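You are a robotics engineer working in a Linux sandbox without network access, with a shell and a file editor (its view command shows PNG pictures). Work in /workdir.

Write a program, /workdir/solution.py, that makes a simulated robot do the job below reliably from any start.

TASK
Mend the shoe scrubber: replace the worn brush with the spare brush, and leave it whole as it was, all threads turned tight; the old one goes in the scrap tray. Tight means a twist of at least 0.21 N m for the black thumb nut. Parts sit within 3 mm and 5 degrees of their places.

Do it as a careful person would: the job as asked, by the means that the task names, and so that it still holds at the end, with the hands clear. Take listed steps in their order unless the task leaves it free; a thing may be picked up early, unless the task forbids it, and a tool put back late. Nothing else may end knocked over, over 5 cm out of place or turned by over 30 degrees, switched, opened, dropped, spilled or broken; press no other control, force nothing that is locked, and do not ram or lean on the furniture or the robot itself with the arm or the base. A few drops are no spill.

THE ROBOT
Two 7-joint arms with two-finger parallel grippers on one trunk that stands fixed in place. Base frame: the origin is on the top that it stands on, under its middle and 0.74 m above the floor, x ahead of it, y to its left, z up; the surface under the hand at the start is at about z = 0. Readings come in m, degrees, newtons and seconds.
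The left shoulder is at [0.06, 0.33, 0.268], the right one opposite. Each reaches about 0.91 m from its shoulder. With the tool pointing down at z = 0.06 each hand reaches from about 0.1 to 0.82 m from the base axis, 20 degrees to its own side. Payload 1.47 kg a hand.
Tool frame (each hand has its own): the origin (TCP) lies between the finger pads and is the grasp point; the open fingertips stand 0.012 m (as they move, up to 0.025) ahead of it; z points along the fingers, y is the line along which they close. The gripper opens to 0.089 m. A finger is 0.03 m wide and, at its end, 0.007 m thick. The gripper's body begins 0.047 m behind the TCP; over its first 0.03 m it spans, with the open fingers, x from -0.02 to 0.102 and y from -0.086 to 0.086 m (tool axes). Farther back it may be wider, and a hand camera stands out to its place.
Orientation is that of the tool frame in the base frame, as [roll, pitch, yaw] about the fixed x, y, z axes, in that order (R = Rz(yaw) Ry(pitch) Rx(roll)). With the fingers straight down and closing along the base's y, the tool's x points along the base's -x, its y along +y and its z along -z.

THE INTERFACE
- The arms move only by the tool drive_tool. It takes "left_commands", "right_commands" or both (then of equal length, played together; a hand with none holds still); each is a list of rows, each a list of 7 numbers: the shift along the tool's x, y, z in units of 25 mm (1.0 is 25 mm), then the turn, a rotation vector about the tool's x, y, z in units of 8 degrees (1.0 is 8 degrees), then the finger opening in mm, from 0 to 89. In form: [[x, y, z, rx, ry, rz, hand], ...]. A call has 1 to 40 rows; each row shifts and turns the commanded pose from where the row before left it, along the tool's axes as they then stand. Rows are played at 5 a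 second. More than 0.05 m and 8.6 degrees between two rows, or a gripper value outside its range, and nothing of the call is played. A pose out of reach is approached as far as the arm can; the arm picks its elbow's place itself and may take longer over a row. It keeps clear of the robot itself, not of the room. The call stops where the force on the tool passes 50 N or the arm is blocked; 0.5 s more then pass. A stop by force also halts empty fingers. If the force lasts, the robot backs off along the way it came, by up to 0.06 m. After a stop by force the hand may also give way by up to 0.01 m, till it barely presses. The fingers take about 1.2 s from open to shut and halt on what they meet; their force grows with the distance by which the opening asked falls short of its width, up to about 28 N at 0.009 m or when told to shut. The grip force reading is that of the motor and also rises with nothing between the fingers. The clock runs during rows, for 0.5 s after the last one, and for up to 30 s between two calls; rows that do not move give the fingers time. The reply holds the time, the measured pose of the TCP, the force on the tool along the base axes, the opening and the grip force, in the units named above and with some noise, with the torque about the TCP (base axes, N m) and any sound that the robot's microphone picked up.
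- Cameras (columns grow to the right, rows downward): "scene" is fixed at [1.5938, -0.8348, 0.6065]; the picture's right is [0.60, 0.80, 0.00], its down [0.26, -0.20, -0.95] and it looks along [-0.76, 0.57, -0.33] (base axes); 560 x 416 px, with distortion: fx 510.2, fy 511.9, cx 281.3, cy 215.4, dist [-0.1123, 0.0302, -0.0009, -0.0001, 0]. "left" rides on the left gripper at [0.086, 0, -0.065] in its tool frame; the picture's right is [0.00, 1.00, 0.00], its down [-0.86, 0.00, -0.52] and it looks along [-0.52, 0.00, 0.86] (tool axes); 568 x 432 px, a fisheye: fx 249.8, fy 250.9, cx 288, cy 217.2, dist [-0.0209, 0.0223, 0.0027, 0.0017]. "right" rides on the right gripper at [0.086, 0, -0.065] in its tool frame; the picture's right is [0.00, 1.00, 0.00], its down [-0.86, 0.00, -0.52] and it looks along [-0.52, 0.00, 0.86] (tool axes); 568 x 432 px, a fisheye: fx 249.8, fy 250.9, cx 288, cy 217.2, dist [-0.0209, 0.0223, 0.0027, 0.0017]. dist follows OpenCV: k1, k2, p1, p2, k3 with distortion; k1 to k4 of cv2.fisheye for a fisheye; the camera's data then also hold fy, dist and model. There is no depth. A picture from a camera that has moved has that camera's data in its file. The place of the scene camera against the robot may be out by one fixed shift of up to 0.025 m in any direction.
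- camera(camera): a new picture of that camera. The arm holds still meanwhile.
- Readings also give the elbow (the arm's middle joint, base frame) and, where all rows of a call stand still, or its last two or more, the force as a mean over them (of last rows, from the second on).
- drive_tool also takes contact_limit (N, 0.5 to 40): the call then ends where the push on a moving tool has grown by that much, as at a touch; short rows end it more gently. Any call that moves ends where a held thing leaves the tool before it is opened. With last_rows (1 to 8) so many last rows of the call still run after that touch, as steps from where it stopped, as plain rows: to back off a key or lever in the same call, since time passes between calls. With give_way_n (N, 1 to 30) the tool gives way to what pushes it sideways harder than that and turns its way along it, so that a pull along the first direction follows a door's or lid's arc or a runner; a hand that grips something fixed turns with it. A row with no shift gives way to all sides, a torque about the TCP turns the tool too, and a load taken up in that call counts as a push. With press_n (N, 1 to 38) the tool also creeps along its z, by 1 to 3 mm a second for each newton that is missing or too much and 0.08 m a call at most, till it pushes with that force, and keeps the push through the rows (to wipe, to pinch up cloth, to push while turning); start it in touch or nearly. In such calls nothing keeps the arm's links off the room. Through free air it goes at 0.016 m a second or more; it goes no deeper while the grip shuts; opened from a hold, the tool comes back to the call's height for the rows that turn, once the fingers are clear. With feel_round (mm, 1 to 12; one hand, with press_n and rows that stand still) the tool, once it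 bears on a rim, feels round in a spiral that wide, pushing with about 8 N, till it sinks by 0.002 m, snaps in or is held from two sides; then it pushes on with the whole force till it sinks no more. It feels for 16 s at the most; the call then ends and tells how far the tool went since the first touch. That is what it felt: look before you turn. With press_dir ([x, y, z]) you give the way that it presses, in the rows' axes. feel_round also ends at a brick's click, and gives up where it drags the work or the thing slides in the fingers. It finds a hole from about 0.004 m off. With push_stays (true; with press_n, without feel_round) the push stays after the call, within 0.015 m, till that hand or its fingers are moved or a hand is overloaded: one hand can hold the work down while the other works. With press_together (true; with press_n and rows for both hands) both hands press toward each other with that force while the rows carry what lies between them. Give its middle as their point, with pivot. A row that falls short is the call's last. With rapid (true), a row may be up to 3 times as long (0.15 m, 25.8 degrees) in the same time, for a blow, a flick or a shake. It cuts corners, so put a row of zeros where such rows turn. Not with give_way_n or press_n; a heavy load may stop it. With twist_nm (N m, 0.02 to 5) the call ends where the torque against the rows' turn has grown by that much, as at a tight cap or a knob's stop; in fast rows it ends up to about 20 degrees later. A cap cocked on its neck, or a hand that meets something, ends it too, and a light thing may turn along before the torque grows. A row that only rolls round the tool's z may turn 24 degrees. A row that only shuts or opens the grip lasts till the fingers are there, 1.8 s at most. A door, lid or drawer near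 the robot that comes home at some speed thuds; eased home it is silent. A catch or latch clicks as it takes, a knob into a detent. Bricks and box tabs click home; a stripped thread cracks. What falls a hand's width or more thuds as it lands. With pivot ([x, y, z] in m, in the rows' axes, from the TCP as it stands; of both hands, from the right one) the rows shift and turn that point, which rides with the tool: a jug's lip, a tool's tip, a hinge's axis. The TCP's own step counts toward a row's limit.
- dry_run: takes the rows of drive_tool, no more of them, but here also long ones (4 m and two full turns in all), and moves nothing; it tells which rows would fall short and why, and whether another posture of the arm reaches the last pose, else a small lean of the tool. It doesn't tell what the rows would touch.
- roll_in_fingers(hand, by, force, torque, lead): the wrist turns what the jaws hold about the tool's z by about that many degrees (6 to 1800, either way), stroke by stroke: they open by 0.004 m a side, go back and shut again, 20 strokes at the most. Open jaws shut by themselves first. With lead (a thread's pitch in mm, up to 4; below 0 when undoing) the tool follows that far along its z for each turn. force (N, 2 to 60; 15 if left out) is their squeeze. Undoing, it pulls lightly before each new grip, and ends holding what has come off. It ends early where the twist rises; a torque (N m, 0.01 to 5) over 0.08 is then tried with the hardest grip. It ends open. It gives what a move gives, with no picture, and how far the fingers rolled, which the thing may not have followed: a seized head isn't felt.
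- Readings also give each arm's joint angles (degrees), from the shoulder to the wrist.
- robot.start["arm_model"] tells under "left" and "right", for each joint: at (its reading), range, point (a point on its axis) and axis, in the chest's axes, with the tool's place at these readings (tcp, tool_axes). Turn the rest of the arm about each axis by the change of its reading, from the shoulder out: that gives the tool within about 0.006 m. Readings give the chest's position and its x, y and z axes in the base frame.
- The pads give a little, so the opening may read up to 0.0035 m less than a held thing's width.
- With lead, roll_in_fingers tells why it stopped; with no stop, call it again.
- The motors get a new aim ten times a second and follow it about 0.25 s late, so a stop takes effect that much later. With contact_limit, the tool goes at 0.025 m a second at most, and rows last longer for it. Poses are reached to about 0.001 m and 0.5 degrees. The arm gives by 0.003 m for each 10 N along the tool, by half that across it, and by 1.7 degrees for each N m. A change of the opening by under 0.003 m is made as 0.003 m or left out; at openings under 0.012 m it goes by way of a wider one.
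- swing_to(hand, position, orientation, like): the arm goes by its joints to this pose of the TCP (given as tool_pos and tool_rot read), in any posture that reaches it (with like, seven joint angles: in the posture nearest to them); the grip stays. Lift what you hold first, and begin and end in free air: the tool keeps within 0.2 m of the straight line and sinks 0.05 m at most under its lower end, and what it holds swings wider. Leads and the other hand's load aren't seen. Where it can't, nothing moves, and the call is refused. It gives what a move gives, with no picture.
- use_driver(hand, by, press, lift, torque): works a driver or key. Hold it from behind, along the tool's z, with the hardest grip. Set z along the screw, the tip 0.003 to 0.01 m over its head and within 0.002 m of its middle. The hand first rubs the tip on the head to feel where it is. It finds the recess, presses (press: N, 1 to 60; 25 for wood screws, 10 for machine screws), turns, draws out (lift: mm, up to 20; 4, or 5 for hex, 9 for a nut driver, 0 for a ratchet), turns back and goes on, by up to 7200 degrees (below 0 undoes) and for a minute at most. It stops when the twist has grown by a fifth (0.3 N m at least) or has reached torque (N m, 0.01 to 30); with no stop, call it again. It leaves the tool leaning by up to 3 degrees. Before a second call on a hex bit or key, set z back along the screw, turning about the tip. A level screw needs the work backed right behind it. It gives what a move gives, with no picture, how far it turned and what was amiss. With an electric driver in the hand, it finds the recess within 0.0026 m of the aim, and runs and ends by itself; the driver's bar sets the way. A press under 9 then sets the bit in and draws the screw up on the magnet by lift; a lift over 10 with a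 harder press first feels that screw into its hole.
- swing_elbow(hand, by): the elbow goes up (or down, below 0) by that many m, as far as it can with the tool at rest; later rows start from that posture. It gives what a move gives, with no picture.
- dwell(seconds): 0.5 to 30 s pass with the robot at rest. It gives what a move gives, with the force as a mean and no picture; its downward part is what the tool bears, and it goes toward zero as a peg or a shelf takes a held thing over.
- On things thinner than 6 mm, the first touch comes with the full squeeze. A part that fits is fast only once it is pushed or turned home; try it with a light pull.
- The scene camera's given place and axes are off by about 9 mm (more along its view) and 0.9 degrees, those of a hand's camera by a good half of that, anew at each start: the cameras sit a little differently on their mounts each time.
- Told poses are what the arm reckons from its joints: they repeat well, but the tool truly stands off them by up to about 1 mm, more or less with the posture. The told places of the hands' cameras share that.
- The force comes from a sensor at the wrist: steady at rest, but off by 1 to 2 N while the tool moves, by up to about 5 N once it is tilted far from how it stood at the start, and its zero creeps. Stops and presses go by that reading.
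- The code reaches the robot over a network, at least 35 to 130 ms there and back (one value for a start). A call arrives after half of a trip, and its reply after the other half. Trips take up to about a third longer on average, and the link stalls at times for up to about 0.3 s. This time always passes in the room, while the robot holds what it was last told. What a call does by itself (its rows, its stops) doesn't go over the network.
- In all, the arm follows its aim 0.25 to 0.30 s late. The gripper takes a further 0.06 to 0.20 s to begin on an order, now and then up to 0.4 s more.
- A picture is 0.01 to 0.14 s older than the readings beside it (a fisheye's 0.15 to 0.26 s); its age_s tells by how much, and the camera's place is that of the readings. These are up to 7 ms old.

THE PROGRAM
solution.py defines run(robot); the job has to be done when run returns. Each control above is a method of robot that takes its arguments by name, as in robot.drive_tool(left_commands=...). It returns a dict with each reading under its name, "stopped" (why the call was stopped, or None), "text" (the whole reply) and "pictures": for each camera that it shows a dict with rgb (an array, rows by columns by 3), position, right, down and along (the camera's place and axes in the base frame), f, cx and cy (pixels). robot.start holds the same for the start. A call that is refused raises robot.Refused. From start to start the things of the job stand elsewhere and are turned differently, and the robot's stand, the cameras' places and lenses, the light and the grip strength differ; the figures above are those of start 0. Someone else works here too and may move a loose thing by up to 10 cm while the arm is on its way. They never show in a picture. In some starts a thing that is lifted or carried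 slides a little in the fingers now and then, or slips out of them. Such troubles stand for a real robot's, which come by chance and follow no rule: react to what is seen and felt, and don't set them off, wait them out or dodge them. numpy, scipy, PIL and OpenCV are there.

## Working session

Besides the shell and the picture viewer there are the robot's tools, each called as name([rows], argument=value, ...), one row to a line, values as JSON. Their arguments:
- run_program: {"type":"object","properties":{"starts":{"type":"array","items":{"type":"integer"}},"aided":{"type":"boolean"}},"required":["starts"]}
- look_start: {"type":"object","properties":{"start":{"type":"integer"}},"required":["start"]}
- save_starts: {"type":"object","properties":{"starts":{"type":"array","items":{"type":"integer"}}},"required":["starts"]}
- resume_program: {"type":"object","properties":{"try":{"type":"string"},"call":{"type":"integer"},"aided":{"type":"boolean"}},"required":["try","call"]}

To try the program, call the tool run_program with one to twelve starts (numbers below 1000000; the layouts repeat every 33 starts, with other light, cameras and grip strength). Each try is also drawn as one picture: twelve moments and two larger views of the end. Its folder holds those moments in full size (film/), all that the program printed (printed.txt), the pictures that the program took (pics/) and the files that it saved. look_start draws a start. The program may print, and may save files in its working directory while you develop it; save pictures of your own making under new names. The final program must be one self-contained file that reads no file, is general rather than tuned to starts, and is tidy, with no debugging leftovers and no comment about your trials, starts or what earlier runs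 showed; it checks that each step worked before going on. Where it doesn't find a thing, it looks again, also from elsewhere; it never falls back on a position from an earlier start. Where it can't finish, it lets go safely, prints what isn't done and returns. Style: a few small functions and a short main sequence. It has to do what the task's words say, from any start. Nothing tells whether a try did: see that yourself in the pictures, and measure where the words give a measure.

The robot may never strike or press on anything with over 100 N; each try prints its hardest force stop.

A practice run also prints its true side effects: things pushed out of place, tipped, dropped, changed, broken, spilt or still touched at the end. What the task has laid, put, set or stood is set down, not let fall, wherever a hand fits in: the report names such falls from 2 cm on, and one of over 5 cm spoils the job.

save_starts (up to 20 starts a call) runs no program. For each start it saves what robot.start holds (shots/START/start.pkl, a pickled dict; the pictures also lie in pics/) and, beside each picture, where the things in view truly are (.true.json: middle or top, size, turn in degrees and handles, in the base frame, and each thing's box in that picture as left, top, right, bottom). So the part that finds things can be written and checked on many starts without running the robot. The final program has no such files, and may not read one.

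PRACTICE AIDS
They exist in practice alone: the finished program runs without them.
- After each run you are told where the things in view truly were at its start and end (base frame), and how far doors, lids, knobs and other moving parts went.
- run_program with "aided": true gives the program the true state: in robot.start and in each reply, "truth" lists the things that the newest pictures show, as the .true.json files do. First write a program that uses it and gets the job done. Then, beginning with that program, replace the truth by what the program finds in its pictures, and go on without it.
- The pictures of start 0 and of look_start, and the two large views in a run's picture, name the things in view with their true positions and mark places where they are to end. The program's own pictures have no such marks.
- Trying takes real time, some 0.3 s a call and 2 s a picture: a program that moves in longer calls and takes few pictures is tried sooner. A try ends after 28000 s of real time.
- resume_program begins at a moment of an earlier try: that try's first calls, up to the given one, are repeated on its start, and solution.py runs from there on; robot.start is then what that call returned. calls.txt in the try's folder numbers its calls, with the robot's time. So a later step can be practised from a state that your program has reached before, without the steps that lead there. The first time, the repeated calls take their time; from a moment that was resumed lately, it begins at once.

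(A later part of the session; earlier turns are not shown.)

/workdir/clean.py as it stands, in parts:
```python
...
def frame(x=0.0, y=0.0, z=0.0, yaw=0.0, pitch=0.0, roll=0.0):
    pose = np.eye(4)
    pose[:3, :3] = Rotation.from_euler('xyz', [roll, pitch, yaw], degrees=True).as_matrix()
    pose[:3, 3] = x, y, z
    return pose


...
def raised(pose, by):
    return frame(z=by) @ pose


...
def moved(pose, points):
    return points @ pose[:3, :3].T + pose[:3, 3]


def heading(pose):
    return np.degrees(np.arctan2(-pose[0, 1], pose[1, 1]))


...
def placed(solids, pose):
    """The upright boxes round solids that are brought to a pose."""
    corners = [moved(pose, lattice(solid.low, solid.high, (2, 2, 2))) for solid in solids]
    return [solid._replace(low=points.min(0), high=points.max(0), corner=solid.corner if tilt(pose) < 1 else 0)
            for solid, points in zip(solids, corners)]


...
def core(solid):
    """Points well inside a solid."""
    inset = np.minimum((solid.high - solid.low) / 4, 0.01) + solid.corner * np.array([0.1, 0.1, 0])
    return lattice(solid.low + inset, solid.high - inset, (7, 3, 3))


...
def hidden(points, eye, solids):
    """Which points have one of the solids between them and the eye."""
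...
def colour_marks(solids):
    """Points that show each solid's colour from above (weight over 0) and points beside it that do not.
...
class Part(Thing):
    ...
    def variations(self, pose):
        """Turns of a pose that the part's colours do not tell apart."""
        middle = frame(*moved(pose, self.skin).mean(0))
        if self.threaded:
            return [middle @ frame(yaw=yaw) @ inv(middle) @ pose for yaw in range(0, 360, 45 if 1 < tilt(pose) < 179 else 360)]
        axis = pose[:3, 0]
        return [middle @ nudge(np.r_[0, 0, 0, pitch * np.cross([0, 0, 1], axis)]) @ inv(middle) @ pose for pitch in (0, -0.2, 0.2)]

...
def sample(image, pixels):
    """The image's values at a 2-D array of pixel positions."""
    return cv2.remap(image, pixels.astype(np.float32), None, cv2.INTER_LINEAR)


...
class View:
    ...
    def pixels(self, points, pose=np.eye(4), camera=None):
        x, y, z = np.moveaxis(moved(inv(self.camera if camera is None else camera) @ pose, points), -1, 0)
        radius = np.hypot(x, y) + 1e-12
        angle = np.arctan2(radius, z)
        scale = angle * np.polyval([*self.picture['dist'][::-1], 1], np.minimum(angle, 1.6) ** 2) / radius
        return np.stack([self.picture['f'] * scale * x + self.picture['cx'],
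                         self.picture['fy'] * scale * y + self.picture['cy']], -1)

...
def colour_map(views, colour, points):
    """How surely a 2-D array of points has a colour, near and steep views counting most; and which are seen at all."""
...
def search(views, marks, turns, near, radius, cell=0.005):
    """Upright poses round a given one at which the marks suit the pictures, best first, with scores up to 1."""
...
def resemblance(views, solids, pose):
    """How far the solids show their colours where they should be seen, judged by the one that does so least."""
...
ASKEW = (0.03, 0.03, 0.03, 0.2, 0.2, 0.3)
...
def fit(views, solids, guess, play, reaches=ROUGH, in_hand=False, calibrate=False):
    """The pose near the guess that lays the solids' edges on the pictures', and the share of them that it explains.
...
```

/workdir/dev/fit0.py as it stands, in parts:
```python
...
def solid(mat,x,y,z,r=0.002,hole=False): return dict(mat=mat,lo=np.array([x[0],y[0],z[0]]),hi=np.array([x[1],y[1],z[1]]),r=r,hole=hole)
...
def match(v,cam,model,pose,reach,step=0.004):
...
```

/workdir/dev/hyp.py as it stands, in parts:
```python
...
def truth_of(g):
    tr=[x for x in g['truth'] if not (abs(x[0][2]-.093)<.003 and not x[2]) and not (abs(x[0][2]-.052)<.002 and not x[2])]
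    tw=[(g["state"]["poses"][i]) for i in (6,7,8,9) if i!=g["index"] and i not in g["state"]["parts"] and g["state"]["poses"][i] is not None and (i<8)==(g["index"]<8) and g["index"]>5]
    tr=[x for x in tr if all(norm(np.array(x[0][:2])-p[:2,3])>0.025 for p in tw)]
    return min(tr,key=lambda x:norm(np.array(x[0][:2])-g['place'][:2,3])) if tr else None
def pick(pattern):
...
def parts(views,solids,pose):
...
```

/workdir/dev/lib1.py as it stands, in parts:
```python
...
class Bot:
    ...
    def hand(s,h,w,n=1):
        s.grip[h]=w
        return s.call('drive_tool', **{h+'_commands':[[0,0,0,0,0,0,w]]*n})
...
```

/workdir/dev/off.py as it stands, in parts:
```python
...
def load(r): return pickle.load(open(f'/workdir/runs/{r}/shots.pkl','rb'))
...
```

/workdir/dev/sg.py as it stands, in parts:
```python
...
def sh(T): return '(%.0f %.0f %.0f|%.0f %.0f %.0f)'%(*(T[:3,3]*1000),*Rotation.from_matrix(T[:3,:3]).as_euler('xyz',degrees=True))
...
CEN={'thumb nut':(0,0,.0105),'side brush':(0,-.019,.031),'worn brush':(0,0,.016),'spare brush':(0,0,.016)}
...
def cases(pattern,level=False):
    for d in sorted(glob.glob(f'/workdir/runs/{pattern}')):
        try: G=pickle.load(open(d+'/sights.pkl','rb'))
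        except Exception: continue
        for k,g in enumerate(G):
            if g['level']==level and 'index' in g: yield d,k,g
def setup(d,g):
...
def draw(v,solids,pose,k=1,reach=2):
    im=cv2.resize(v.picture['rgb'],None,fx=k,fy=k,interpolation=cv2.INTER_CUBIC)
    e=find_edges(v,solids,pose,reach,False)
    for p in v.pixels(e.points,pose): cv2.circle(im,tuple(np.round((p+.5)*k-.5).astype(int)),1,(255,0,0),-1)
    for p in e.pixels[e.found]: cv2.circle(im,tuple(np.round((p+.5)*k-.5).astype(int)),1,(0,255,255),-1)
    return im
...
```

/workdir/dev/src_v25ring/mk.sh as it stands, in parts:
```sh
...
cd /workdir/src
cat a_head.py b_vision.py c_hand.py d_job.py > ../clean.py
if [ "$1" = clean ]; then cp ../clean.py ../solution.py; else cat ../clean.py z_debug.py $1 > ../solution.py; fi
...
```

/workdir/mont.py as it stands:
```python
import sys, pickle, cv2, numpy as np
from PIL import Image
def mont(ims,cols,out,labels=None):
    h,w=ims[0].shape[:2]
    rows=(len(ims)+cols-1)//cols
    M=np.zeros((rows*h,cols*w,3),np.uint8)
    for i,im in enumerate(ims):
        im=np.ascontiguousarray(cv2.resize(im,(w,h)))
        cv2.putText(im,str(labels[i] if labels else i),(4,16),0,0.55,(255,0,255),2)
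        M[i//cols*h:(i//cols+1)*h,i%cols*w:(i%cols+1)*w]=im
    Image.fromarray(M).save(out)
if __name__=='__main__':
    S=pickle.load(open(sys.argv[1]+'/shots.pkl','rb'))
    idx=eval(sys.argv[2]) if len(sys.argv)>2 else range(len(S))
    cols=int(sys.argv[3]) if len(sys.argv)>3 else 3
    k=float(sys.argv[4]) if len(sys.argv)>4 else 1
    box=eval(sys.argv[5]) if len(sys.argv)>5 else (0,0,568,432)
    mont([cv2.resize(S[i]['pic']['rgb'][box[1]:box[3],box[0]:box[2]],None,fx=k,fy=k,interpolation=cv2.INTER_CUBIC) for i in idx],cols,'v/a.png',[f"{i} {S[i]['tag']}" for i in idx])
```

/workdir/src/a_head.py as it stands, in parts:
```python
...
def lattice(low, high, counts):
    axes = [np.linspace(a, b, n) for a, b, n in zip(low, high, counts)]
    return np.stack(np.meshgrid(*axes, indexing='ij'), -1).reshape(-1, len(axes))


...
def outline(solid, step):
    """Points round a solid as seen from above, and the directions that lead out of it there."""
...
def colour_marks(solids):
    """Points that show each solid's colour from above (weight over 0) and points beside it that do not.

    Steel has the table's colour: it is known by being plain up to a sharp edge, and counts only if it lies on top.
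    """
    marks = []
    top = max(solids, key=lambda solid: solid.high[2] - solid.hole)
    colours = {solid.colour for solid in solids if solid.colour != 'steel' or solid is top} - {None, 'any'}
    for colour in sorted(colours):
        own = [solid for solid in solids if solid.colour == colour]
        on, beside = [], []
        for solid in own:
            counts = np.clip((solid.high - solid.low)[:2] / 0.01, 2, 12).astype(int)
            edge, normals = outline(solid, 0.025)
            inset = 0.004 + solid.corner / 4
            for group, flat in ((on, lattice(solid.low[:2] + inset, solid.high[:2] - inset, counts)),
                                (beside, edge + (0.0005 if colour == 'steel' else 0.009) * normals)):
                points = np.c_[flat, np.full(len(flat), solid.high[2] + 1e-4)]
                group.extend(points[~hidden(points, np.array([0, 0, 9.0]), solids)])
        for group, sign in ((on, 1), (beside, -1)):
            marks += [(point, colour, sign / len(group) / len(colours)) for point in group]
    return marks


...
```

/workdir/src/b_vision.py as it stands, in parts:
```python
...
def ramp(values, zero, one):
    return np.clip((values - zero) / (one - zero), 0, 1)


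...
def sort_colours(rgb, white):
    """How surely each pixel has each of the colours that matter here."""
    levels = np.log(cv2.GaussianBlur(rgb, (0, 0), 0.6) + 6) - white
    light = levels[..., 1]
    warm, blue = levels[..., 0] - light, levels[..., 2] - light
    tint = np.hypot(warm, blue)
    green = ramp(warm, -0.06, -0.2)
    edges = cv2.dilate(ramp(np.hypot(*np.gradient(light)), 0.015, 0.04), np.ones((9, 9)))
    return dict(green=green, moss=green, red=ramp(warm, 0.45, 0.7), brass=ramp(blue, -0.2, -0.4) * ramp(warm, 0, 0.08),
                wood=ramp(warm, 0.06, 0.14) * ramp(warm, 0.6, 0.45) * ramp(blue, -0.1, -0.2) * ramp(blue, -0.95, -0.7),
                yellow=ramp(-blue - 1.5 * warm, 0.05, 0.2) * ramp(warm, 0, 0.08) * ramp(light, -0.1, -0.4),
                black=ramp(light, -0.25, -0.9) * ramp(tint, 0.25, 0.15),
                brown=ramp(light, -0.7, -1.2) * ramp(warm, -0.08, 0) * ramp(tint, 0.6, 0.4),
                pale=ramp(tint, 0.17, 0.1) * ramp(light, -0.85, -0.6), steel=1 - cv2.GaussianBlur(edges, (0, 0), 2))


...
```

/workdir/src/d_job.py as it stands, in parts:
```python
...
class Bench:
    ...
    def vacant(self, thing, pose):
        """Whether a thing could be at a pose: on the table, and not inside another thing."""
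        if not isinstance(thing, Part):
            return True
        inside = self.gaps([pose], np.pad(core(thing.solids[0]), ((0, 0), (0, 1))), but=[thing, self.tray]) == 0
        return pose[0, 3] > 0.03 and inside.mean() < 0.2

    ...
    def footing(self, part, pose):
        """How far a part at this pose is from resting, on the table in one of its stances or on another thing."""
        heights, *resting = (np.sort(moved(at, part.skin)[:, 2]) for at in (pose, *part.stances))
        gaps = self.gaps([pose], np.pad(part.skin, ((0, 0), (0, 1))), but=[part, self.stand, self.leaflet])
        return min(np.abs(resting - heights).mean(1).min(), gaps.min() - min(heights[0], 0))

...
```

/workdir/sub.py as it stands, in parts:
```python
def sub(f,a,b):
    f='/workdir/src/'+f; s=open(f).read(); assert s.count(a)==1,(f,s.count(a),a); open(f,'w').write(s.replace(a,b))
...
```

View /workdir/v/a.png

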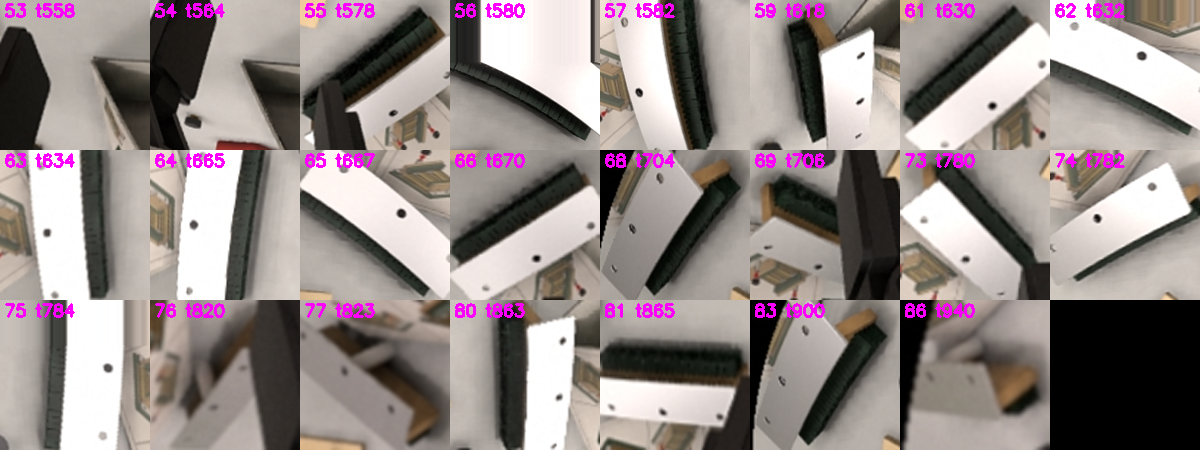

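```bash
cd /workdir/dev; cat > w2.py <<'E'
"""python3 w2.py RUN "[k]" x y yaw stance_index : how the true hypothesis fares"""
from sg import *
from hyp import parts
d='/workdir/runs/'+sys.argv[1]; G=pickle.load(open(d+'/sights.pkl','rb')); x,y=map(float,sys.argv[3:5]); si=int(sys.argv[5]); ims=[]
for k,g in enumerate(G):
    if g['level'] or g['last']<int(sys.argv[2]) or norm(g['place'][:2,3]-[x,y])>g['radius']: continue
    b,t,views=setup(d,g); near=frame(*g['place'][:2,3]); st=raised(t.stances[si],.003)
    raw=search(views,colour_marks(placed(t.solids,st)),t.turns,near,g['radius'])
    print(k,'last',g['last'],'r',g['radius'],[(round(float(s),2),sh(p@st),b.vacant(t,p@st)) for s,p in raw[:3]])
    for rank,(s,p) in enumerate(raw):
        if norm(moved(p@st,np.array(CEN[t.name]))[:2]-[x,y])<.04:
            for q in t.variations(p@st):
                f,share=fit(views,t.solids,q,ASKEW)
                print('   rank',rank,'%.2f'%s,sh(f),'share %.2f res %.2f foot %.1f'%(share,resemblance(views,t.solids,f),1000*b.footing(t,f)),b.vacant(t,f),{c:(round(a),round(n)) for c,(a,n) in parts(views,t.solids,f).items()})
            f,share=fit(views,t.solids,p@st,ASKEW); ims+=[draw(v,t.solids,f) for v in views]
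            break
if ims: mont(ims[:6],3,'/workdir/v/a.png')
E
python3 w2.py 025_start229 55 .496 .228 4 | cut -c1-230
```

```text
20 last 58 r 0.2 [(0.26, '(280 119 65|173 0 -92)', np.True_), (0.25, '(215 139 65|173 0 -92)', np.True_), (0.25, '(360 129 65|173 0 96)', np.True_)]
   rank 8 0.21 (492 228 78|179 0 64) share 0.27 res 0.41 foot 18.0 True {'wood': (16, 22), 'steel': (76, 132), 'moss': (71, 171)}
   rank 8 0.21 (497 227 73|175 -4 69) share 0.39 res 0.54 foot 11.2 True {'wood': (15, 22), 'steel': (76, 129), 'moss': (88, 165)}
   rank 8 0.21 (494 231 77|154 17 59) share 0.15 res 0.70 foot 13.4 True {'wood': (0, 0), 'steel': (70, 134), 'moss': (77, 110)}
22 last 64 r 0.3 [(0.33, '(180 44 65|173 0 -180)', np.False_), (0.27, '(285 114 65|173 0 92)', np.False_), (0.24, '(210 184 65|173 0 0)', np.False_)]
   rank 8 0.20 (510 220 62|175 0 64) share 0.68 res 0.34 foot 0.5 True {'wood': (0, 7), 'steel': (69, 186), 'moss': (60, 175)}
   rank 8 0.20 (510 220 62|175 0 64) share 0.68 res 0.34 foot 0.4 True {'wood': (0, 7), 'steel': (69, 186), 'moss': (60, 175)}
   rank 8 0.20 (510 220 62|175 0 64) share 0.68 res 0.34 foot 0.5 True {'wood': (0, 7), 'steel': (69, 186), 'moss': (60, 175)}
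23 last 67 r 0.3 [(0.25, '(355 120 65|173 0 92)', np.True_), (0.24, '(270 95 65|173 0 -88)', np.False_), (0.23, '(225 185 65|173 0 0)', np.False_)]
   rank 3 0.23 (509 220 61|175 -0 64) share 0.84 res 0.44 foot 1.2 True {'wood': (0, 7), 'steel': (68, 189), 'moss': (81, 182)}
   rank 3 0.23 (509 220 61|175 -0 64) share 0.83 res 0.44 foot 1.1 True {'wood': (0, 7), 'steel': (68, 189), 'moss': (81, 182)}
   rank 3 0.23 (509 220 61|175 -0 64) share 0.84 res 0.44 foot 1.2 True {'wood': (0, 7), 'steel': (68, 189), 'moss': (81, 182)}
26 last 76 r 0.3 [(0.27, '(205 70 65|173 0 -180)', np.False_), (0.25, '(205 -10 65|173 0 0)', np.False_), (0.24, '(355 80 65|173 0 92)', np.True_)]
   rank 6 0.21 (512 221 58|173 0 64) share 0.83 res 0.34 foot 3.9 True {'wood': (6, 6), 'steel': (51, 153), 'moss': (39, 115)}
   rank 6 0.21 (512 221 58|173 0 64) share 0.85 res 0.34 foot 3.9 True {'wood': (6, 6), 'steel': (51, 153), 'moss': (39, 114)}
   rank 6 0.21 (512 221 58|173 0 64) share 0.84 res 0.34 foot 3.9 True {'wood': (6, 6), 'steel': (51, 153), 'moss': (39, 115)}
```

View /workdir/v/a.png

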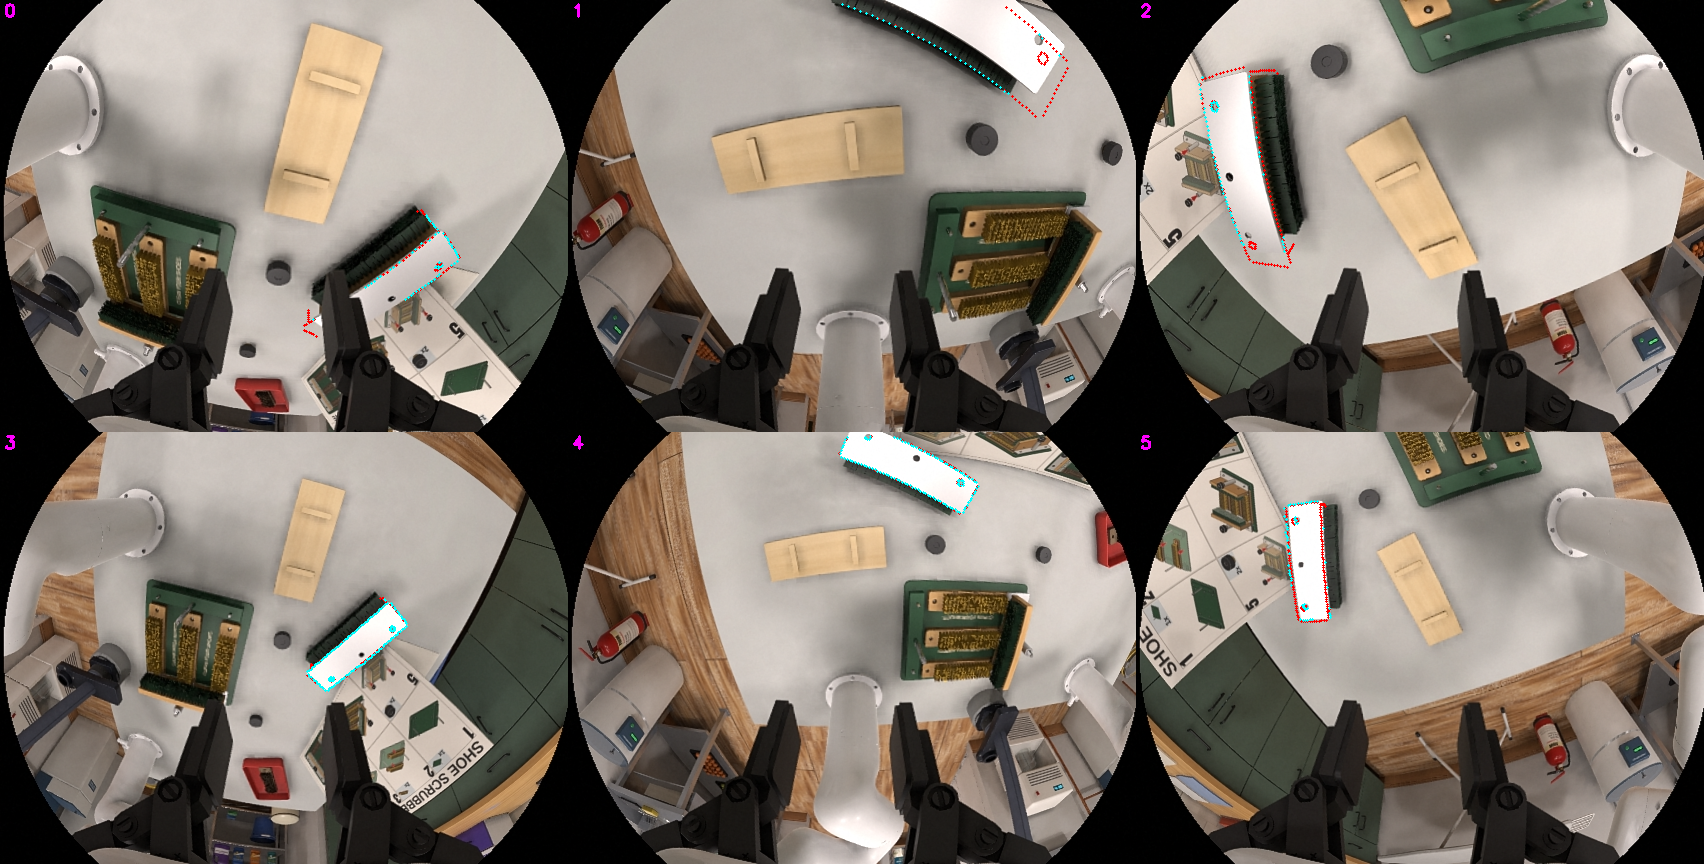

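```bash
cd /workdir/dev; cat > cs.py <<'E'
from sg import *
from hyp import truth_of
def levels(v):
    L=np.log(cv2.GaussianBlur(v.rgb,(0,0),0.6)+6)-v.hand.white
    return np.stack([L[...,1],L[...,0]-L[...,1],L[...,2]-L[...,1]],-1)
out={}
for d,k,g in cases('0[12]*',True):
    if not g['ok'] or g['name'] not in('side brush','worn brush','thumb nut'): continue
    b,t,views=setup(d,g)
    for v in views:
        for s in t.solids:
            if s.colour in('moss','brown','black'):
                p=core(s); ok=~hidden(p,(inv(g['pose'])@v.camera)[:3,3],[x for x in t.solids if x is not s])
                px=v.pixels(p,g['pose'])[None]; ok&=sample(v.past_load,px)[0]>.9
                out.setdefault(s.colour,{}).setdefault((d.split('/')[-1],v.hand.name[0]),[]).append(sample(levels(v),px)[0][ok])
for c in out:
    M=np.array([np.r_[np.percentile(np.concatenate(a),[20,50,80],axis=0).T.ravel()] for a in out[c].values() if len(np.concatenate(a))>30])
    print(c,len(M)); print('   light 20/50/80, warm 20/50/80, blue 20/50/80')
    for q in (0,10,50,90,100): print('  ',q,np.round(np.percentile(M,q,axis=0),2))
E
OMP_NUM_THREADS=1 python3 cs.py
```

```text
black 38
   light 20/50/80, warm 20/50/80, blue 20/50/80
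   0 [-1.46 -1.33 -1.29 -0.01 -0.01 -0.   -0.    0.02  0.02]
   10 [-1.31 -1.16 -1.09 -0.01 -0.    0.    0.01  0.03  0.03]
   50 [-1.13 -1.04 -0.96 -0.    0.    0.01  0.03  0.03  0.04]
   90 [-0.96 -0.9  -0.78  0.    0.01  0.01  0.03  0.04  0.04]
   100 [-0.83 -0.77 -0.74  0.01  0.01  0.03  0.04  0.04  0.05]
moss 30
   light 20/50/80, warm 20/50/80, blue 20/50/80
   0 [-2.71 -2.2  -1.76 -0.53 -0.49 -0.45 -0.36 -0.33 -0.29]
   10 [-2.39 -1.99 -1.73 -0.49 -0.44 -0.41 -0.34 -0.31 -0.29]
   50 [-1.99 -1.74 -1.6  -0.45 -0.4  -0.34 -0.32 -0.27 -0.25]
   90 [-1.83 -1.64 -1.49 -0.38 -0.34 -0.28 -0.27 -0.24 -0.2 ]
   100 [-1.77 -1.61 -1.37 -0.36 -0.3  -0.22 -0.25 -0.22 -0.19]
brown 19
   light 20/50/80, warm 20/50/80, blue 20/50/80
   0 [-2.03 -1.77 -1.61  0.14  0.15  0.17 -0.21 -0.17 -0.14]
   10 [-2.01 -1.74 -1.55  0.14  0.16  0.17 -0.21 -0.16 -0.13]
   50 [-1.83 -1.59 -1.43  0.14  0.16  0.19 -0.18 -0.15 -0.13]
   90 [-1.69 -1.51 -1.36  0.15  0.17  0.2  -0.16 -0.14 -0.12]
   100 [-1.56 -1.4  -1.29  0.16  0.18  0.21 -0.15 -0.13 -0.1 ]
```

```bash
cd /workdir/dev; cat > cm.py <<'E'
from sg import *
ims=[];labs=[]
for run,k,x,y in eval(sys.argv[1]):
    d='/workdir/runs/'+run; g=pickle.load(open(d+'/sights.pkl','rb'))[k]; b,t,views=setup(d,g)
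    row=[[],[],[]]
    for v in views:
        c=v.pixels(np.array([[x,y,.05]]))[0]; cut=lambda im: cv2.resize(cv2.getRectSubPix(np.float32(im),(130,130),tuple(map(float,c))),(200,200),interpolation=cv2.INTER_LINEAR)
        L=np.log(cv2.GaussianBlur(v.rgb,(0,0),0.6)+6)-v.hand.white
        ims+= [cut(255*(v.rgb/255)**.5).clip(0,255).astype(np.uint8), cut(255*np.stack([v.colours['wood'],v.colours['moss'],v.colours['steel']*.6],-1)).astype(np.uint8)]
mont(ims,6,'/workdir/v/a.png')
E
python3 cm.py "[('025_start229',22,.496,.228),('017_start10',29,.281,.369),('021_start11',56,.288,-.107),('024_start17',31,.528,-.254)]"
```

```text
(no output)
```

View /workdir/v/a.png

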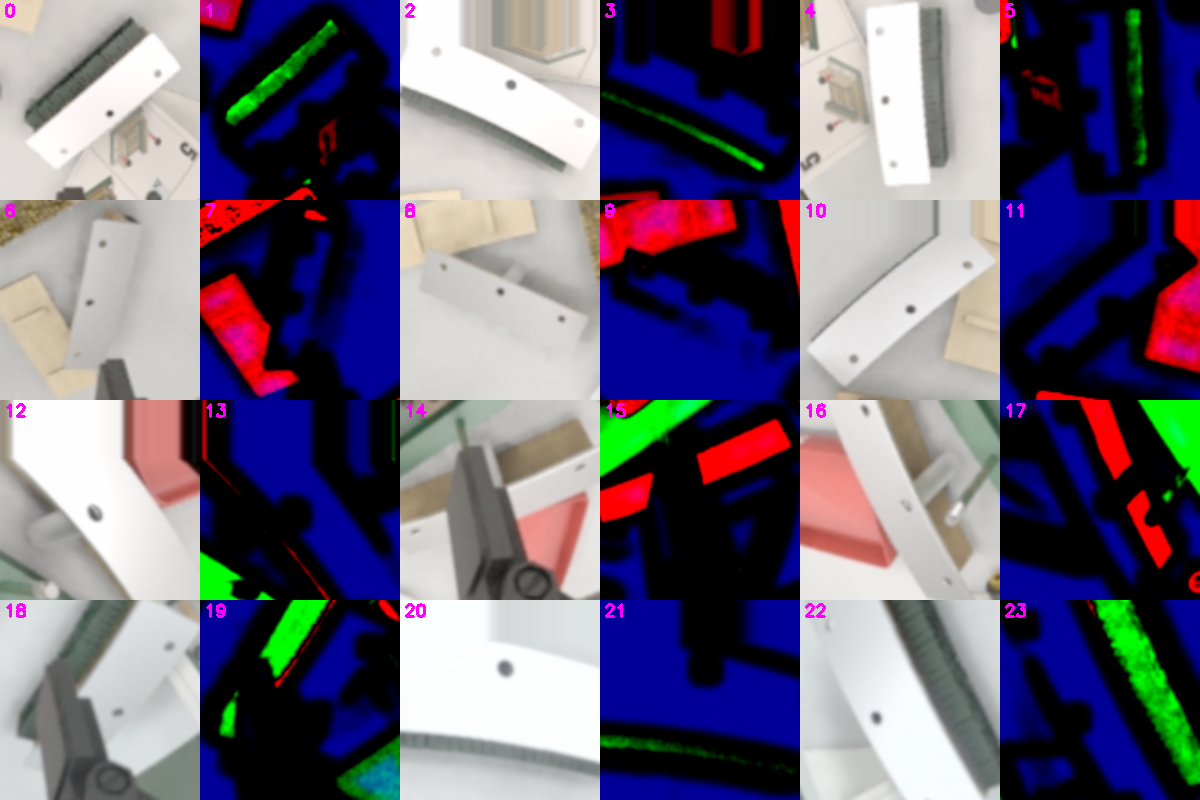

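```bash
cd /workdir/src; PYTHONPATH=.. python3 - <<'E'
from sub import *
sub('b_vision.py','''    return dict(green=green, moss=green, red=ramp(warm, 0.45, 0.7), brass=ramp(blue, -0.2, -0.4) * ramp(warm, 0, 0.08),
''','''    return dict(green=green, moss=np.maximum(green, ramp(light, -0.6, -1) * ramp(warm, 0.06, 0)),
                red=ramp(warm, 0.45, 0.7), brass=ramp(blue, -0.2, -0.4) * ramp(warm, 0, 0.08),
''')
sub('a_head.py','''            counts = np.clip((solid.high - solid.low)[:2] / 0.01, 2, 12).astype(int)
            edge, normals = outline(solid, 0.025)
            inset = 0.004 + solid.corner / 4
            for group, flat in ((on, lattice(solid.low[:2] + inset, solid.high[:2] - inset, counts)),
                                (beside, edge + (0.0005 if colour == 'steel' else 0.009) * normals)):
''','''            pitch, inset, outset = (0.02, 0.014, 0.0005) if colour == 'steel' else (0.01, 0.004 + solid.corner / 4, 0.009)
            counts = np.clip((solid.high - solid.low)[:2] / pitch, 2, 12).astype(int)
            edge, normals = outline(solid, 0.025)
            for group, flat in ((on, lattice(solid.low[:2] + inset, solid.high[:2] - inset, counts)),
                                (beside, edge + outset * normals)):
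''')
E
cd ../dev; python3 w2.py 025_start229 55 .496 .228 4 | cut -c1-170 | uniq | awk '!/rank/{n=0} n++<2';  python3 w2.py 017_start10 0 .281 .369 4 | cut -c1-170 | awk '!/rank/{n=0} n++<2' | tail -12;  python3 w2.py 021_start11 0 .288 -.107 4 | cut -c1-170 | awk '!/rank/{n=0} n++<2' | tail -8
```

```text
20 last 58 r 0.2 [(0.41, '(505 224 65|173 0 64)', np.True_), (0.32, '(490 189 65|173 0 72)', np.True_), (0.3, '(360 129 65|173 0 96)', np.True_)]
   rank 0 0.41 (511 220 59|175 -0 64) share 0.64 res 0.74 foot 2.9 True {'wood': (17, 23), 'steel': (90, 123), 'moss': (152, 153)}
22 last 64 r 0.3 [(0.33, '(185 44 65|173 0 -180)', np.False_), (0.33, '(505 224 65|173 0 64)', np.True_), (0.31, '(215 119 65|173 0 92)', np.False_)]
   rank 1 0.33 (510 220 62|175 0 64) share 0.68 res 0.88 foot 0.5 True {'wood': (0, 7), 'steel': (69, 186), 'moss': (154, 175)}
23 last 67 r 0.3 [(0.36, '(510 225 65|173 0 64)', np.True_), (0.28, '(285 115 65|173 0 92)', np.False_), (0.27, '(430 255 65|173 0 -116)', np.True_)]
   rank 0 0.36 (509 220 61|175 -0 64) share 0.83 res 0.90 foot 1.2 True {'wood': (0, 7), 'steel': (68, 189), 'moss': (163, 182)}
26 last 76 r 0.3 [(0.36, '(505 210 65|173 0 64)', np.True_), (0.27, '(200 70 65|173 0 -180)', np.False_), (0.27, '(430 260 65|173 0 -116)', np.True_)]
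   rank 0 0.36 (512 221 58|173 0 64) share 0.83 res 0.82 foot 3.9 True {'wood': (6, 6), 'steel': (51, 153), 'moss': (94, 115)}Traceback (most recent call last):
  File "/workdir/dev/w2.py", line 7, in <module>
    b,t,views=setup(d,g); near=frame(*g['place'][:2,3]); st=raised(t.stances[si],.003)
                                                                   ~~~~~~~~~^^^^
IndexError: list index out of range
Traceback (most recent call last):
  File "/workdir/dev/w2.py", line 7, in <module>
    b,t,views=setup(d,g); near=frame(*g['place'][:2,3]); st=raised(t.stances[si],.003)
                                                                   ~~~~~~~~~^^^^
IndexError: list index out of range
```

```bash
cd /workdir/dev; cat > w3.py <<'E'
from sg import *
from hyp import *
import itertools
L=[('025_start229',k,.496,.228,-26) for k in (20,22,23,26)]
for d,k,g in pick('*'):
    tr=truth_of(g)
    if g['name']=='side brush' and tr and tr[2] and tr[2]>160 and norm(np.array(tr[0][:2])-g['place'][:2,3])<g['radius']: L.append((d.split('/')[-1],k,*tr[0][:2],tr[1]))
for run,k,x,y,yaw in L:
    d='/workdir/runs/'+run; g=pickle.load(open(d+'/sights.pkl','rb'))[k]; b,t,views=setup(d,g)
    st=raised(t.stances[4],float(sys.argv[1])); marks=colour_marks(placed(t.solids,st)); near=frame(*g['place'][:2,3])
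    raw=[(s,p) for s,p in search(views,marks,t.turns,near,g['radius']) if b.vacant(t,p@st)]
    hit=[(r,s,p) for r,(s,p) in enumerate(raw) if norm(moved(p@st,np.array(CEN[t.name]))[:2]-[x,y])<.03]
    txt=''
    if hit:
        r,s,p=hit[0]; comp={}
        for pt,c,w in marks:
            v,seen=colour_map(views,c,moved(p,pt)[None,None]); comp.setdefault(c+'+-'[w<0],[]).append(v[0,0] if seen[0,0] else .3)
        txt='rank %d %.2f yaw %.0f '%(r,s,heading(p))+' '.join('%s %.2f'%(c,np.mean(v)) for c,v in comp.items())
    print(run,k,g['radius'],'true yaw',yaw,'top %.2f'%(raw[0][0] if raw else 0),txt)
E
OMP_NUM_THREADS=1 python3 w3.py 0.003
```

```text
025_start229 20 0.2 true yaw -26 top 0.41 rank 0 0.41 yaw 64 moss+ 0.92 moss- 0.40 steel+ 0.76 steel- 0.09
025_start229 22 0.3 true yaw -26 top 0.33 rank 0 0.33 yaw 64 moss+ 0.57 moss- 0.13 steel+ 0.44 steel- 0.01
025_start229 23 0.3 true yaw -26 top 0.36 rank 0 0.36 yaw 64 moss+ 0.87 moss- 0.27 steel+ 0.50 steel- 0.01
025_start229 26 0.3 true yaw -26 top 0.36 rank 0 0.36 yaw 64 moss+ 0.82 moss- 0.17 steel+ 0.42 steel- 0.02
017_start10 29 0.3 true yaw -57.0 top 0.27 
017_start10 30 0.3 true yaw -57.0 top 0.27 rank 2 0.19 yaw 32 moss+ 0.31 moss- 0.00 steel+ 0.38 steel- 0.01
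021_start11 35 0.2 true yaw 92.0 top 0.34 rank 0 0.34 yaw -180 moss+ 0.42 moss- 0.11 steel+ 0.62 steel- 0.13
021_start11 36 0.3 true yaw 92.0 top 0.38 rank 0 0.38 yaw -180 moss+ 0.69 moss- 0.17 steel+ 0.49 steel- 0.02
021_start11 53 0.3 true yaw 92.0 top 0.41 rank 0 0.41 yaw -180 moss+ 0.86 moss- 0.25 steel+ 0.45 steel- 0.03
021_start11 56 0.2 true yaw 92.0 top 0.33 
024_start17 31 0.2 true yaw 19.0 top 0.38 rank 0 0.38 yaw 108 moss+ 0.98 moss- 0.46 steel+ 0.75 steel- 0.08
024_start17 32 0.05 true yaw 19.0 top 0.33 rank 0 0.33 yaw 108 moss+ 0.45 moss- 0.00 steel+ 0.74 steel- 0.13
```

```bash
cd /workdir/src; for n in 7 5; do sed -i -E "s/np.ones\(\([0-9], [0-9]\)\)\)/np.ones(($n, $n)))/" b_vision.py; grep -n "cv2.dilate" b_vision.py; (cd ../dev; OMP_NUM_THREADS=1 python3 w3.py 0.003 | cut -d' ' -f1,2,7-12,13-); done
```

```text
29:    edges = cv2.dilate(ramp(np.hypot(*np.gradient(light)), 0.015, 0.04), np.ones((7, 7)))
025_start229 20 top 0.42 rank 0 0.42 yaw 64 moss+ 0.92 moss- 0.40 steel+ 0.82 steel- 0.13
025_start229 22 top 0.37 rank 0 0.37 yaw 64 moss+ 0.57 moss- 0.13 steel+ 0.59 steel- 0.03
025_start229 23 top 0.40 rank 0 0.40 yaw 64 moss+ 0.87 moss- 0.27 steel+ 0.64 steel- 0.04
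025_start229 26 top 0.39 rank 0 0.39 yaw 64 moss+ 0.82 moss- 0.17 steel+ 0.55 steel- 0.04
017_start10 29 top 0.26 rank 7 0.17 yaw -148 moss+ 0.00 moss- 0.00 steel+ 0.59 steel- 0.10
017_start10 30 top 0.27 rank 1 0.24 yaw 32 moss+ 0.31 moss- 0.00 steel+ 0.53 steel- 0.03
021_start11 35 top 0.33 rank 0 0.33 yaw -180 moss+ 0.42 moss- 0.11 steel+ 0.72 steel- 0.22
021_start11 36 top 0.42 rank 0 0.42 yaw -180 moss+ 0.69 moss- 0.17 steel+ 0.65 steel- 0.03
021_start11 53 top 0.45 rank 0 0.45 yaw -180 moss+ 0.86 moss- 0.25 steel+ 0.60 steel- 0.04
021_start11 56 top 0.32 
024_start17 31 top 0.38 rank 0 0.38 yaw 108 moss+ 0.98 moss- 0.46 steel+ 0.81 steel- 0.14
024_start17 32 top 0.34 rank 0 0.34 yaw 108 moss+ 0.34 moss- 0.00 steel+ 0.81 steel- 0.12
29:    edges = cv2.dilate(ramp(np.hypot(*np.gradient(light)), 0.015, 0.04), np.ones((5, 5)))
025_start229 20 top 0.40 rank 0 0.40 yaw 64 moss+ 0.92 moss- 0.40 steel+ 0.87 steel- 0.21
025_start229 22 top 0.40 rank 0 0.40 yaw 64 moss+ 0.57 moss- 0.13 steel+ 0.73 steel- 0.06
025_start229 23 top 0.41 rank 0 0.41 yaw 64 moss+ 0.87 moss- 0.27 steel+ 0.74 steel- 0.09
025_start229 26 top 0.41 rank 0 0.41 yaw 64 moss+ 0.82 moss- 0.17 steel+ 0.66 steel- 0.10
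017_start10 29 top 0.26 rank 7 0.19 yaw 32 moss+ 0.00 moss- 0.00 steel+ 0.74 steel- 0.14
017_start10 30 top 0.28 rank 1 0.28 yaw 32 moss+ 0.31 moss- 0.00 steel+ 0.67 steel- 0.07
021_start11 35 top 0.32 rank 0 0.32 yaw -180 moss+ 0.52 moss- 0.28 steel+ 0.83 steel- 0.22
021_start11 36 top 0.44 rank 0 0.44 yaw -180 moss+ 0.66 moss- 0.17 steel+ 0.77 steel- 0.07
021_start11 53 top 0.48 rank 0 0.48 yaw -180 moss+ 0.86 moss- 0.25 steel+ 0.73 steel- 0.08
021_start11 56 top 0.30 
024_start17 31 top 0.37 rank 0 0.37 yaw 108 moss+ 0.98 moss- 0.46 steel+ 0.87 steel- 0.23
024_start17 32 top 0.34 rank 0 0.34 yaw 108 moss+ 0.34 moss- 0.00 steel+ 0.86 steel- 0.16
```

```bash
cd /workdir; cat > dev/st.py <<'E'
import re,glob,numpy as np,sys
from collections import defaultdict
D=defaultdict(list)
for f in sorted(glob.glob('/workdir/runs/%s/log.txt'%sys.argv[1])):
    L=open(f).read().split('\n'); part=None
    for i,l in enumerate(L):
        m=re.match(r">> take \['(.*?)'",l)
        if m: part=m.group(1)
        m=re.match(r'   fit (\S+) (\d) .*share (\S+)',l)
        if not m: continue
        k,s=m.group(1),float(m.group(3)); z=float(re.search(r'-> \(\S+ \S+ (\S+)\|',l).group(1))
        if k=='<genexpr>':
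            n=re.match(r'   sight (.*) (True|False)',L[i+1])
            if not n or n.group(2)=='False': continue
            key=('sight',n.group(1))
        elif k=='confirm':
            back=' '.join(L[i-3:i]); 
            if 'line_up' in back: key=('confirm','line_up')
            else:
                prev=[x for x in L[:i] if x.startswith('   sight')][-1]; key=('confirm',re.match(r'   sight (.*) (True|False)',prev).group(1))
        elif k=='check_load': key=(k,part)
        else: continue
        D[key].append((s,f.split('/')[-2],i+1))
for k in sorted(D):
    v=sorted(D[k]); s=np.array([x[0] for x in v]); print(k,len(s),np.percentile(s,[1,5,10,25,50]).round(2),[(a,b[:3]+b[9:],c) for a,b,c in v[:5]])
E
python3 dev/st.py "01[1-58]*" | cut -c1-260; echo; python3 dev/st.py "025*" | cut -c1-260
```

```text
('check_load', 'side brush') 122 [0.7  0.76 0.8  0.83 0.89] [(0.67, '0130', 222), (0.69, '01562', 233), (0.73, '018105', 188), (0.75, '0145', 200), (0.75, '01541', 434)]
('check_load', 'spare brush') 67 [0.31 0.39 0.46 0.58 0.66] [(0.26, '015109', 316), (0.33, '01562', 325), (0.37, '015103', 318), (0.38, '015118', 314), (0.41, '015111', 310)]
('check_load', 'thumb nut') 125 [0.46 0.7  0.79 0.86 0.93] [(0.12, '01462', 160), (0.43, '01477', 96), (0.57, '0141', 157), (0.6, '01841', 471), (0.62, '0131', 145)]
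('check_load', 'worn brush') 28 [0.27 0.52 0.55 0.61 0.67] [(0.18, '0145', 395), (0.51, '018108', 268), (0.54, '01477', 350), (0.55, '0145', 437), (0.56, '0141', 254)]
('confirm', 'line_up') 139 [0.54 0.59 0.61 0.68 0.74] [(0.51, '015109', 322), (0.54, '015102', 519), (0.54, '015109', 449), (0.57, '015118', 478), (0.58, '015118', 357)]
('confirm', 'scrubber') 131 [0.37 0.56 0.6  0.65 0.7 ] [(0.35, '01477', 251), (0.37, '0140', 309), (0.37, '0140', 324), (0.39, '0140', 279), (0.39, '0140', 294)]
('confirm', 'side brush') 27 [0.61 0.7  0.77 0.82 0.92] [(0.59, '015118', 419), (0.67, '015102', 332), (0.76, '01833', 442), (0.77, '015101', 339), (0.81, '015101', 375)]
('confirm', 'spare brush') 16 [0.07 0.33 0.47 0.52 0.58] [(0.0, '018108', 297), (0.44, '015109', 304), (0.5, '015103', 306), (0.5, '015118', 302), (0.53, '01562', 313)]
('confirm', 'thumb nut') 26 [0.52 0.61 0.65 0.8  0.98] [(0.5, '01841', 450), (0.6, '01833', 486), (0.65, '01541', 571), (0.65, '01833', 569), (0.75, '015101', 491)]
('confirm', 'worn brush') 12 [0.11 0.13 0.18 0.49 0.55] [(0.1, '01477', 296), (0.15, '01477', 317), (0.44, '01477', 330), (0.51, '0145', 299), (0.51, '0145', 426)]
('sight', 'scrap tray') 12 [0.57 0.6  0.64 0.71 0.84] [(0.56, '018105', 247), (0.63, '018111', 271), (0.69, '0185', 273), (0.72, '018105', 261), (0.8, '01833', 314)]
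('sight', 'scrubber') 60 [0.59 0.66 0.69 0.78 0.84] [(0.54, '018111', 411), (0.62, '018111', 43), (0.63, '0185', 489), (0.66, '018111', 111), (0.69, '018108', 109)]
('sight', 'side brush') 25 [0.77 0.81 0.9  0.92 0.98] [(0.77, '018105', 227), (0.79, '018105', 313), (0.9, '018108', 204), (0.9, '01833', 398), (0.92, '018105', 196)]
('sight', 'spare brush') 2 [0.86 0.86 0.87 0.88 0.89] [(0.86, '018108', 311), (0.92, '01833', 364)]
('sight', 'thumb nut') 24 [1. 1. 1. 1. 1.] [(1.0, '018105', 100), (1.0, '018105', 166), (1.0, '018105', 386), (1.0, '018105', 463), (1.0, '018108', 101)]
('sight', 'worn brush') 10 [0.67 0.72 0.79 0.82 0.86] [(0.66, '018105', 264), (0.8, '01833', 284), (0.82, '0185', 276), (0.83, '018111', 274), (0.84, '01833', 277)]

('check_load', 'side brush') 42 [0.72 0.77 0.79 0.84 0.89] [(0.72, '025206', 192), (0.73, '025229', 350), (0.77, '025199', 347), (0.77, '025229', 354), (0.79, '025206', 376)]
('check_load', 'spare brush') 20 [0.41 0.55 0.58 0.69 0.8 ] [(0.38, '025217', 303), (0.56, '025199', 298), (0.58, '025202', 307), (0.67, '025198', 386), (0.69, '025206', 339)]
('check_load', 'thumb nut') 37 [0.39 0.43 0.5  0.8  0.93] [(0.36, '025206', 467), (0.43, '025199', 157), (0.43, '025206', 463), (0.5, '025206', 472), (0.5, '025206', 477)]
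('check_load', 'worn brush') 8 [0.49 0.5  0.51 0.53 0.64] [(0.49, '025202', 265), (0.52, '025229', 261), (0.53, '025206', 254), (0.61, '025217', 261), (0.68, '025198', 310)]
('confirm', 'line_up') 48 [0.68 0.72 0.75 0.78 0.88] [(0.66, '025199', 423), (0.71, '025198', 609), (0.71, '025217', 557), (0.75, '025198', 392), (0.75, '025202', 444)]
('confirm', 'scrubber') 30 [0.51 0.63 0.68 0.7  0.78] [(0.48, '025229', 116), (0.59, '025202', 184), (0.67, '025217', 112), (0.68, '025202', 48), (0.69, '025198', 129)]
('confirm', 'side brush') 15 [0.   0.   0.3  0.9  0.97] [(0.0, '025217', 355), (0.0, '025229', 372), (0.76, '025198', 453), (0.84, '025206', 363), (0.95, '025199', 330)]
('confirm', 'spare brush') 7 [0.46 0.49 0.53 0.6  0.6 ] [(0.45, '025198', 337), (0.59, '025217', 290), (0.6, '025199', 285), (0.6, '025229', 290), (0.63, '025202', 294)]
('confirm', 'thumb nut') 11 [0.02 0.08 0.15 0.78 0.9 ] [(0.0, '025199', 485), (0.15, '025206', 438), (0.75, '025206', 450), (0.8, '025199', 404), (0.8, '025217', 456)]
('confirm', 'worn brush') 2 [0.7  0.7  0.71 0.72 0.73] [(0.7, '025198', 291), (0.76, '025206', 276)]
('sight', 'scrap tray') 14 [0.64 0.66 0.68 0.71 0.8 ] [(0.64, '025199', 267), (0.67, '025198', 300), (0.69, '025217', 270), (0.71, '025229', 270), (0.72, '025202', 274)]
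('sight', 'scrubber') 56 [0.64 0.66 0.68 0.8  0.86] [(0.63, '025202', 43), (0.65, '025202', 434), (0.65, '025217', 547), (0.66, '025206', 110), (0.68, '025202', 524)]
('sight', 'side brush') 29 [0.86 0.9  0.92 0.95 0.99] [(0.85, '025198', 246), (0.9, '025229', 325), (0.91, '025229', 379), (0.92, '025198', 413), (0.95, '025198', 448)]
('sight', 'spare brush') 1 [0.92 0.92 0.92 0.92 0.92] [(0.92, '025198', 368)]
('sight', 'thumb nut') 24 [0.6  0.96 1.   1.   1.  ] [(0.5, '025206', 433), (0.95, '025206', 445), (1.0, '025198', 118), (1.0, '025198', 184), (1.0, '025198', 494)]
('sight', 'worn brush') 10 [0.75 0.77 0.79 0.8  0.84] [(0.74, '025198', 284), (0.8, '025198', 277), (0.8, '025206', 263), (0.82, '025198', 322), (0.84, '025202', 277)]
```

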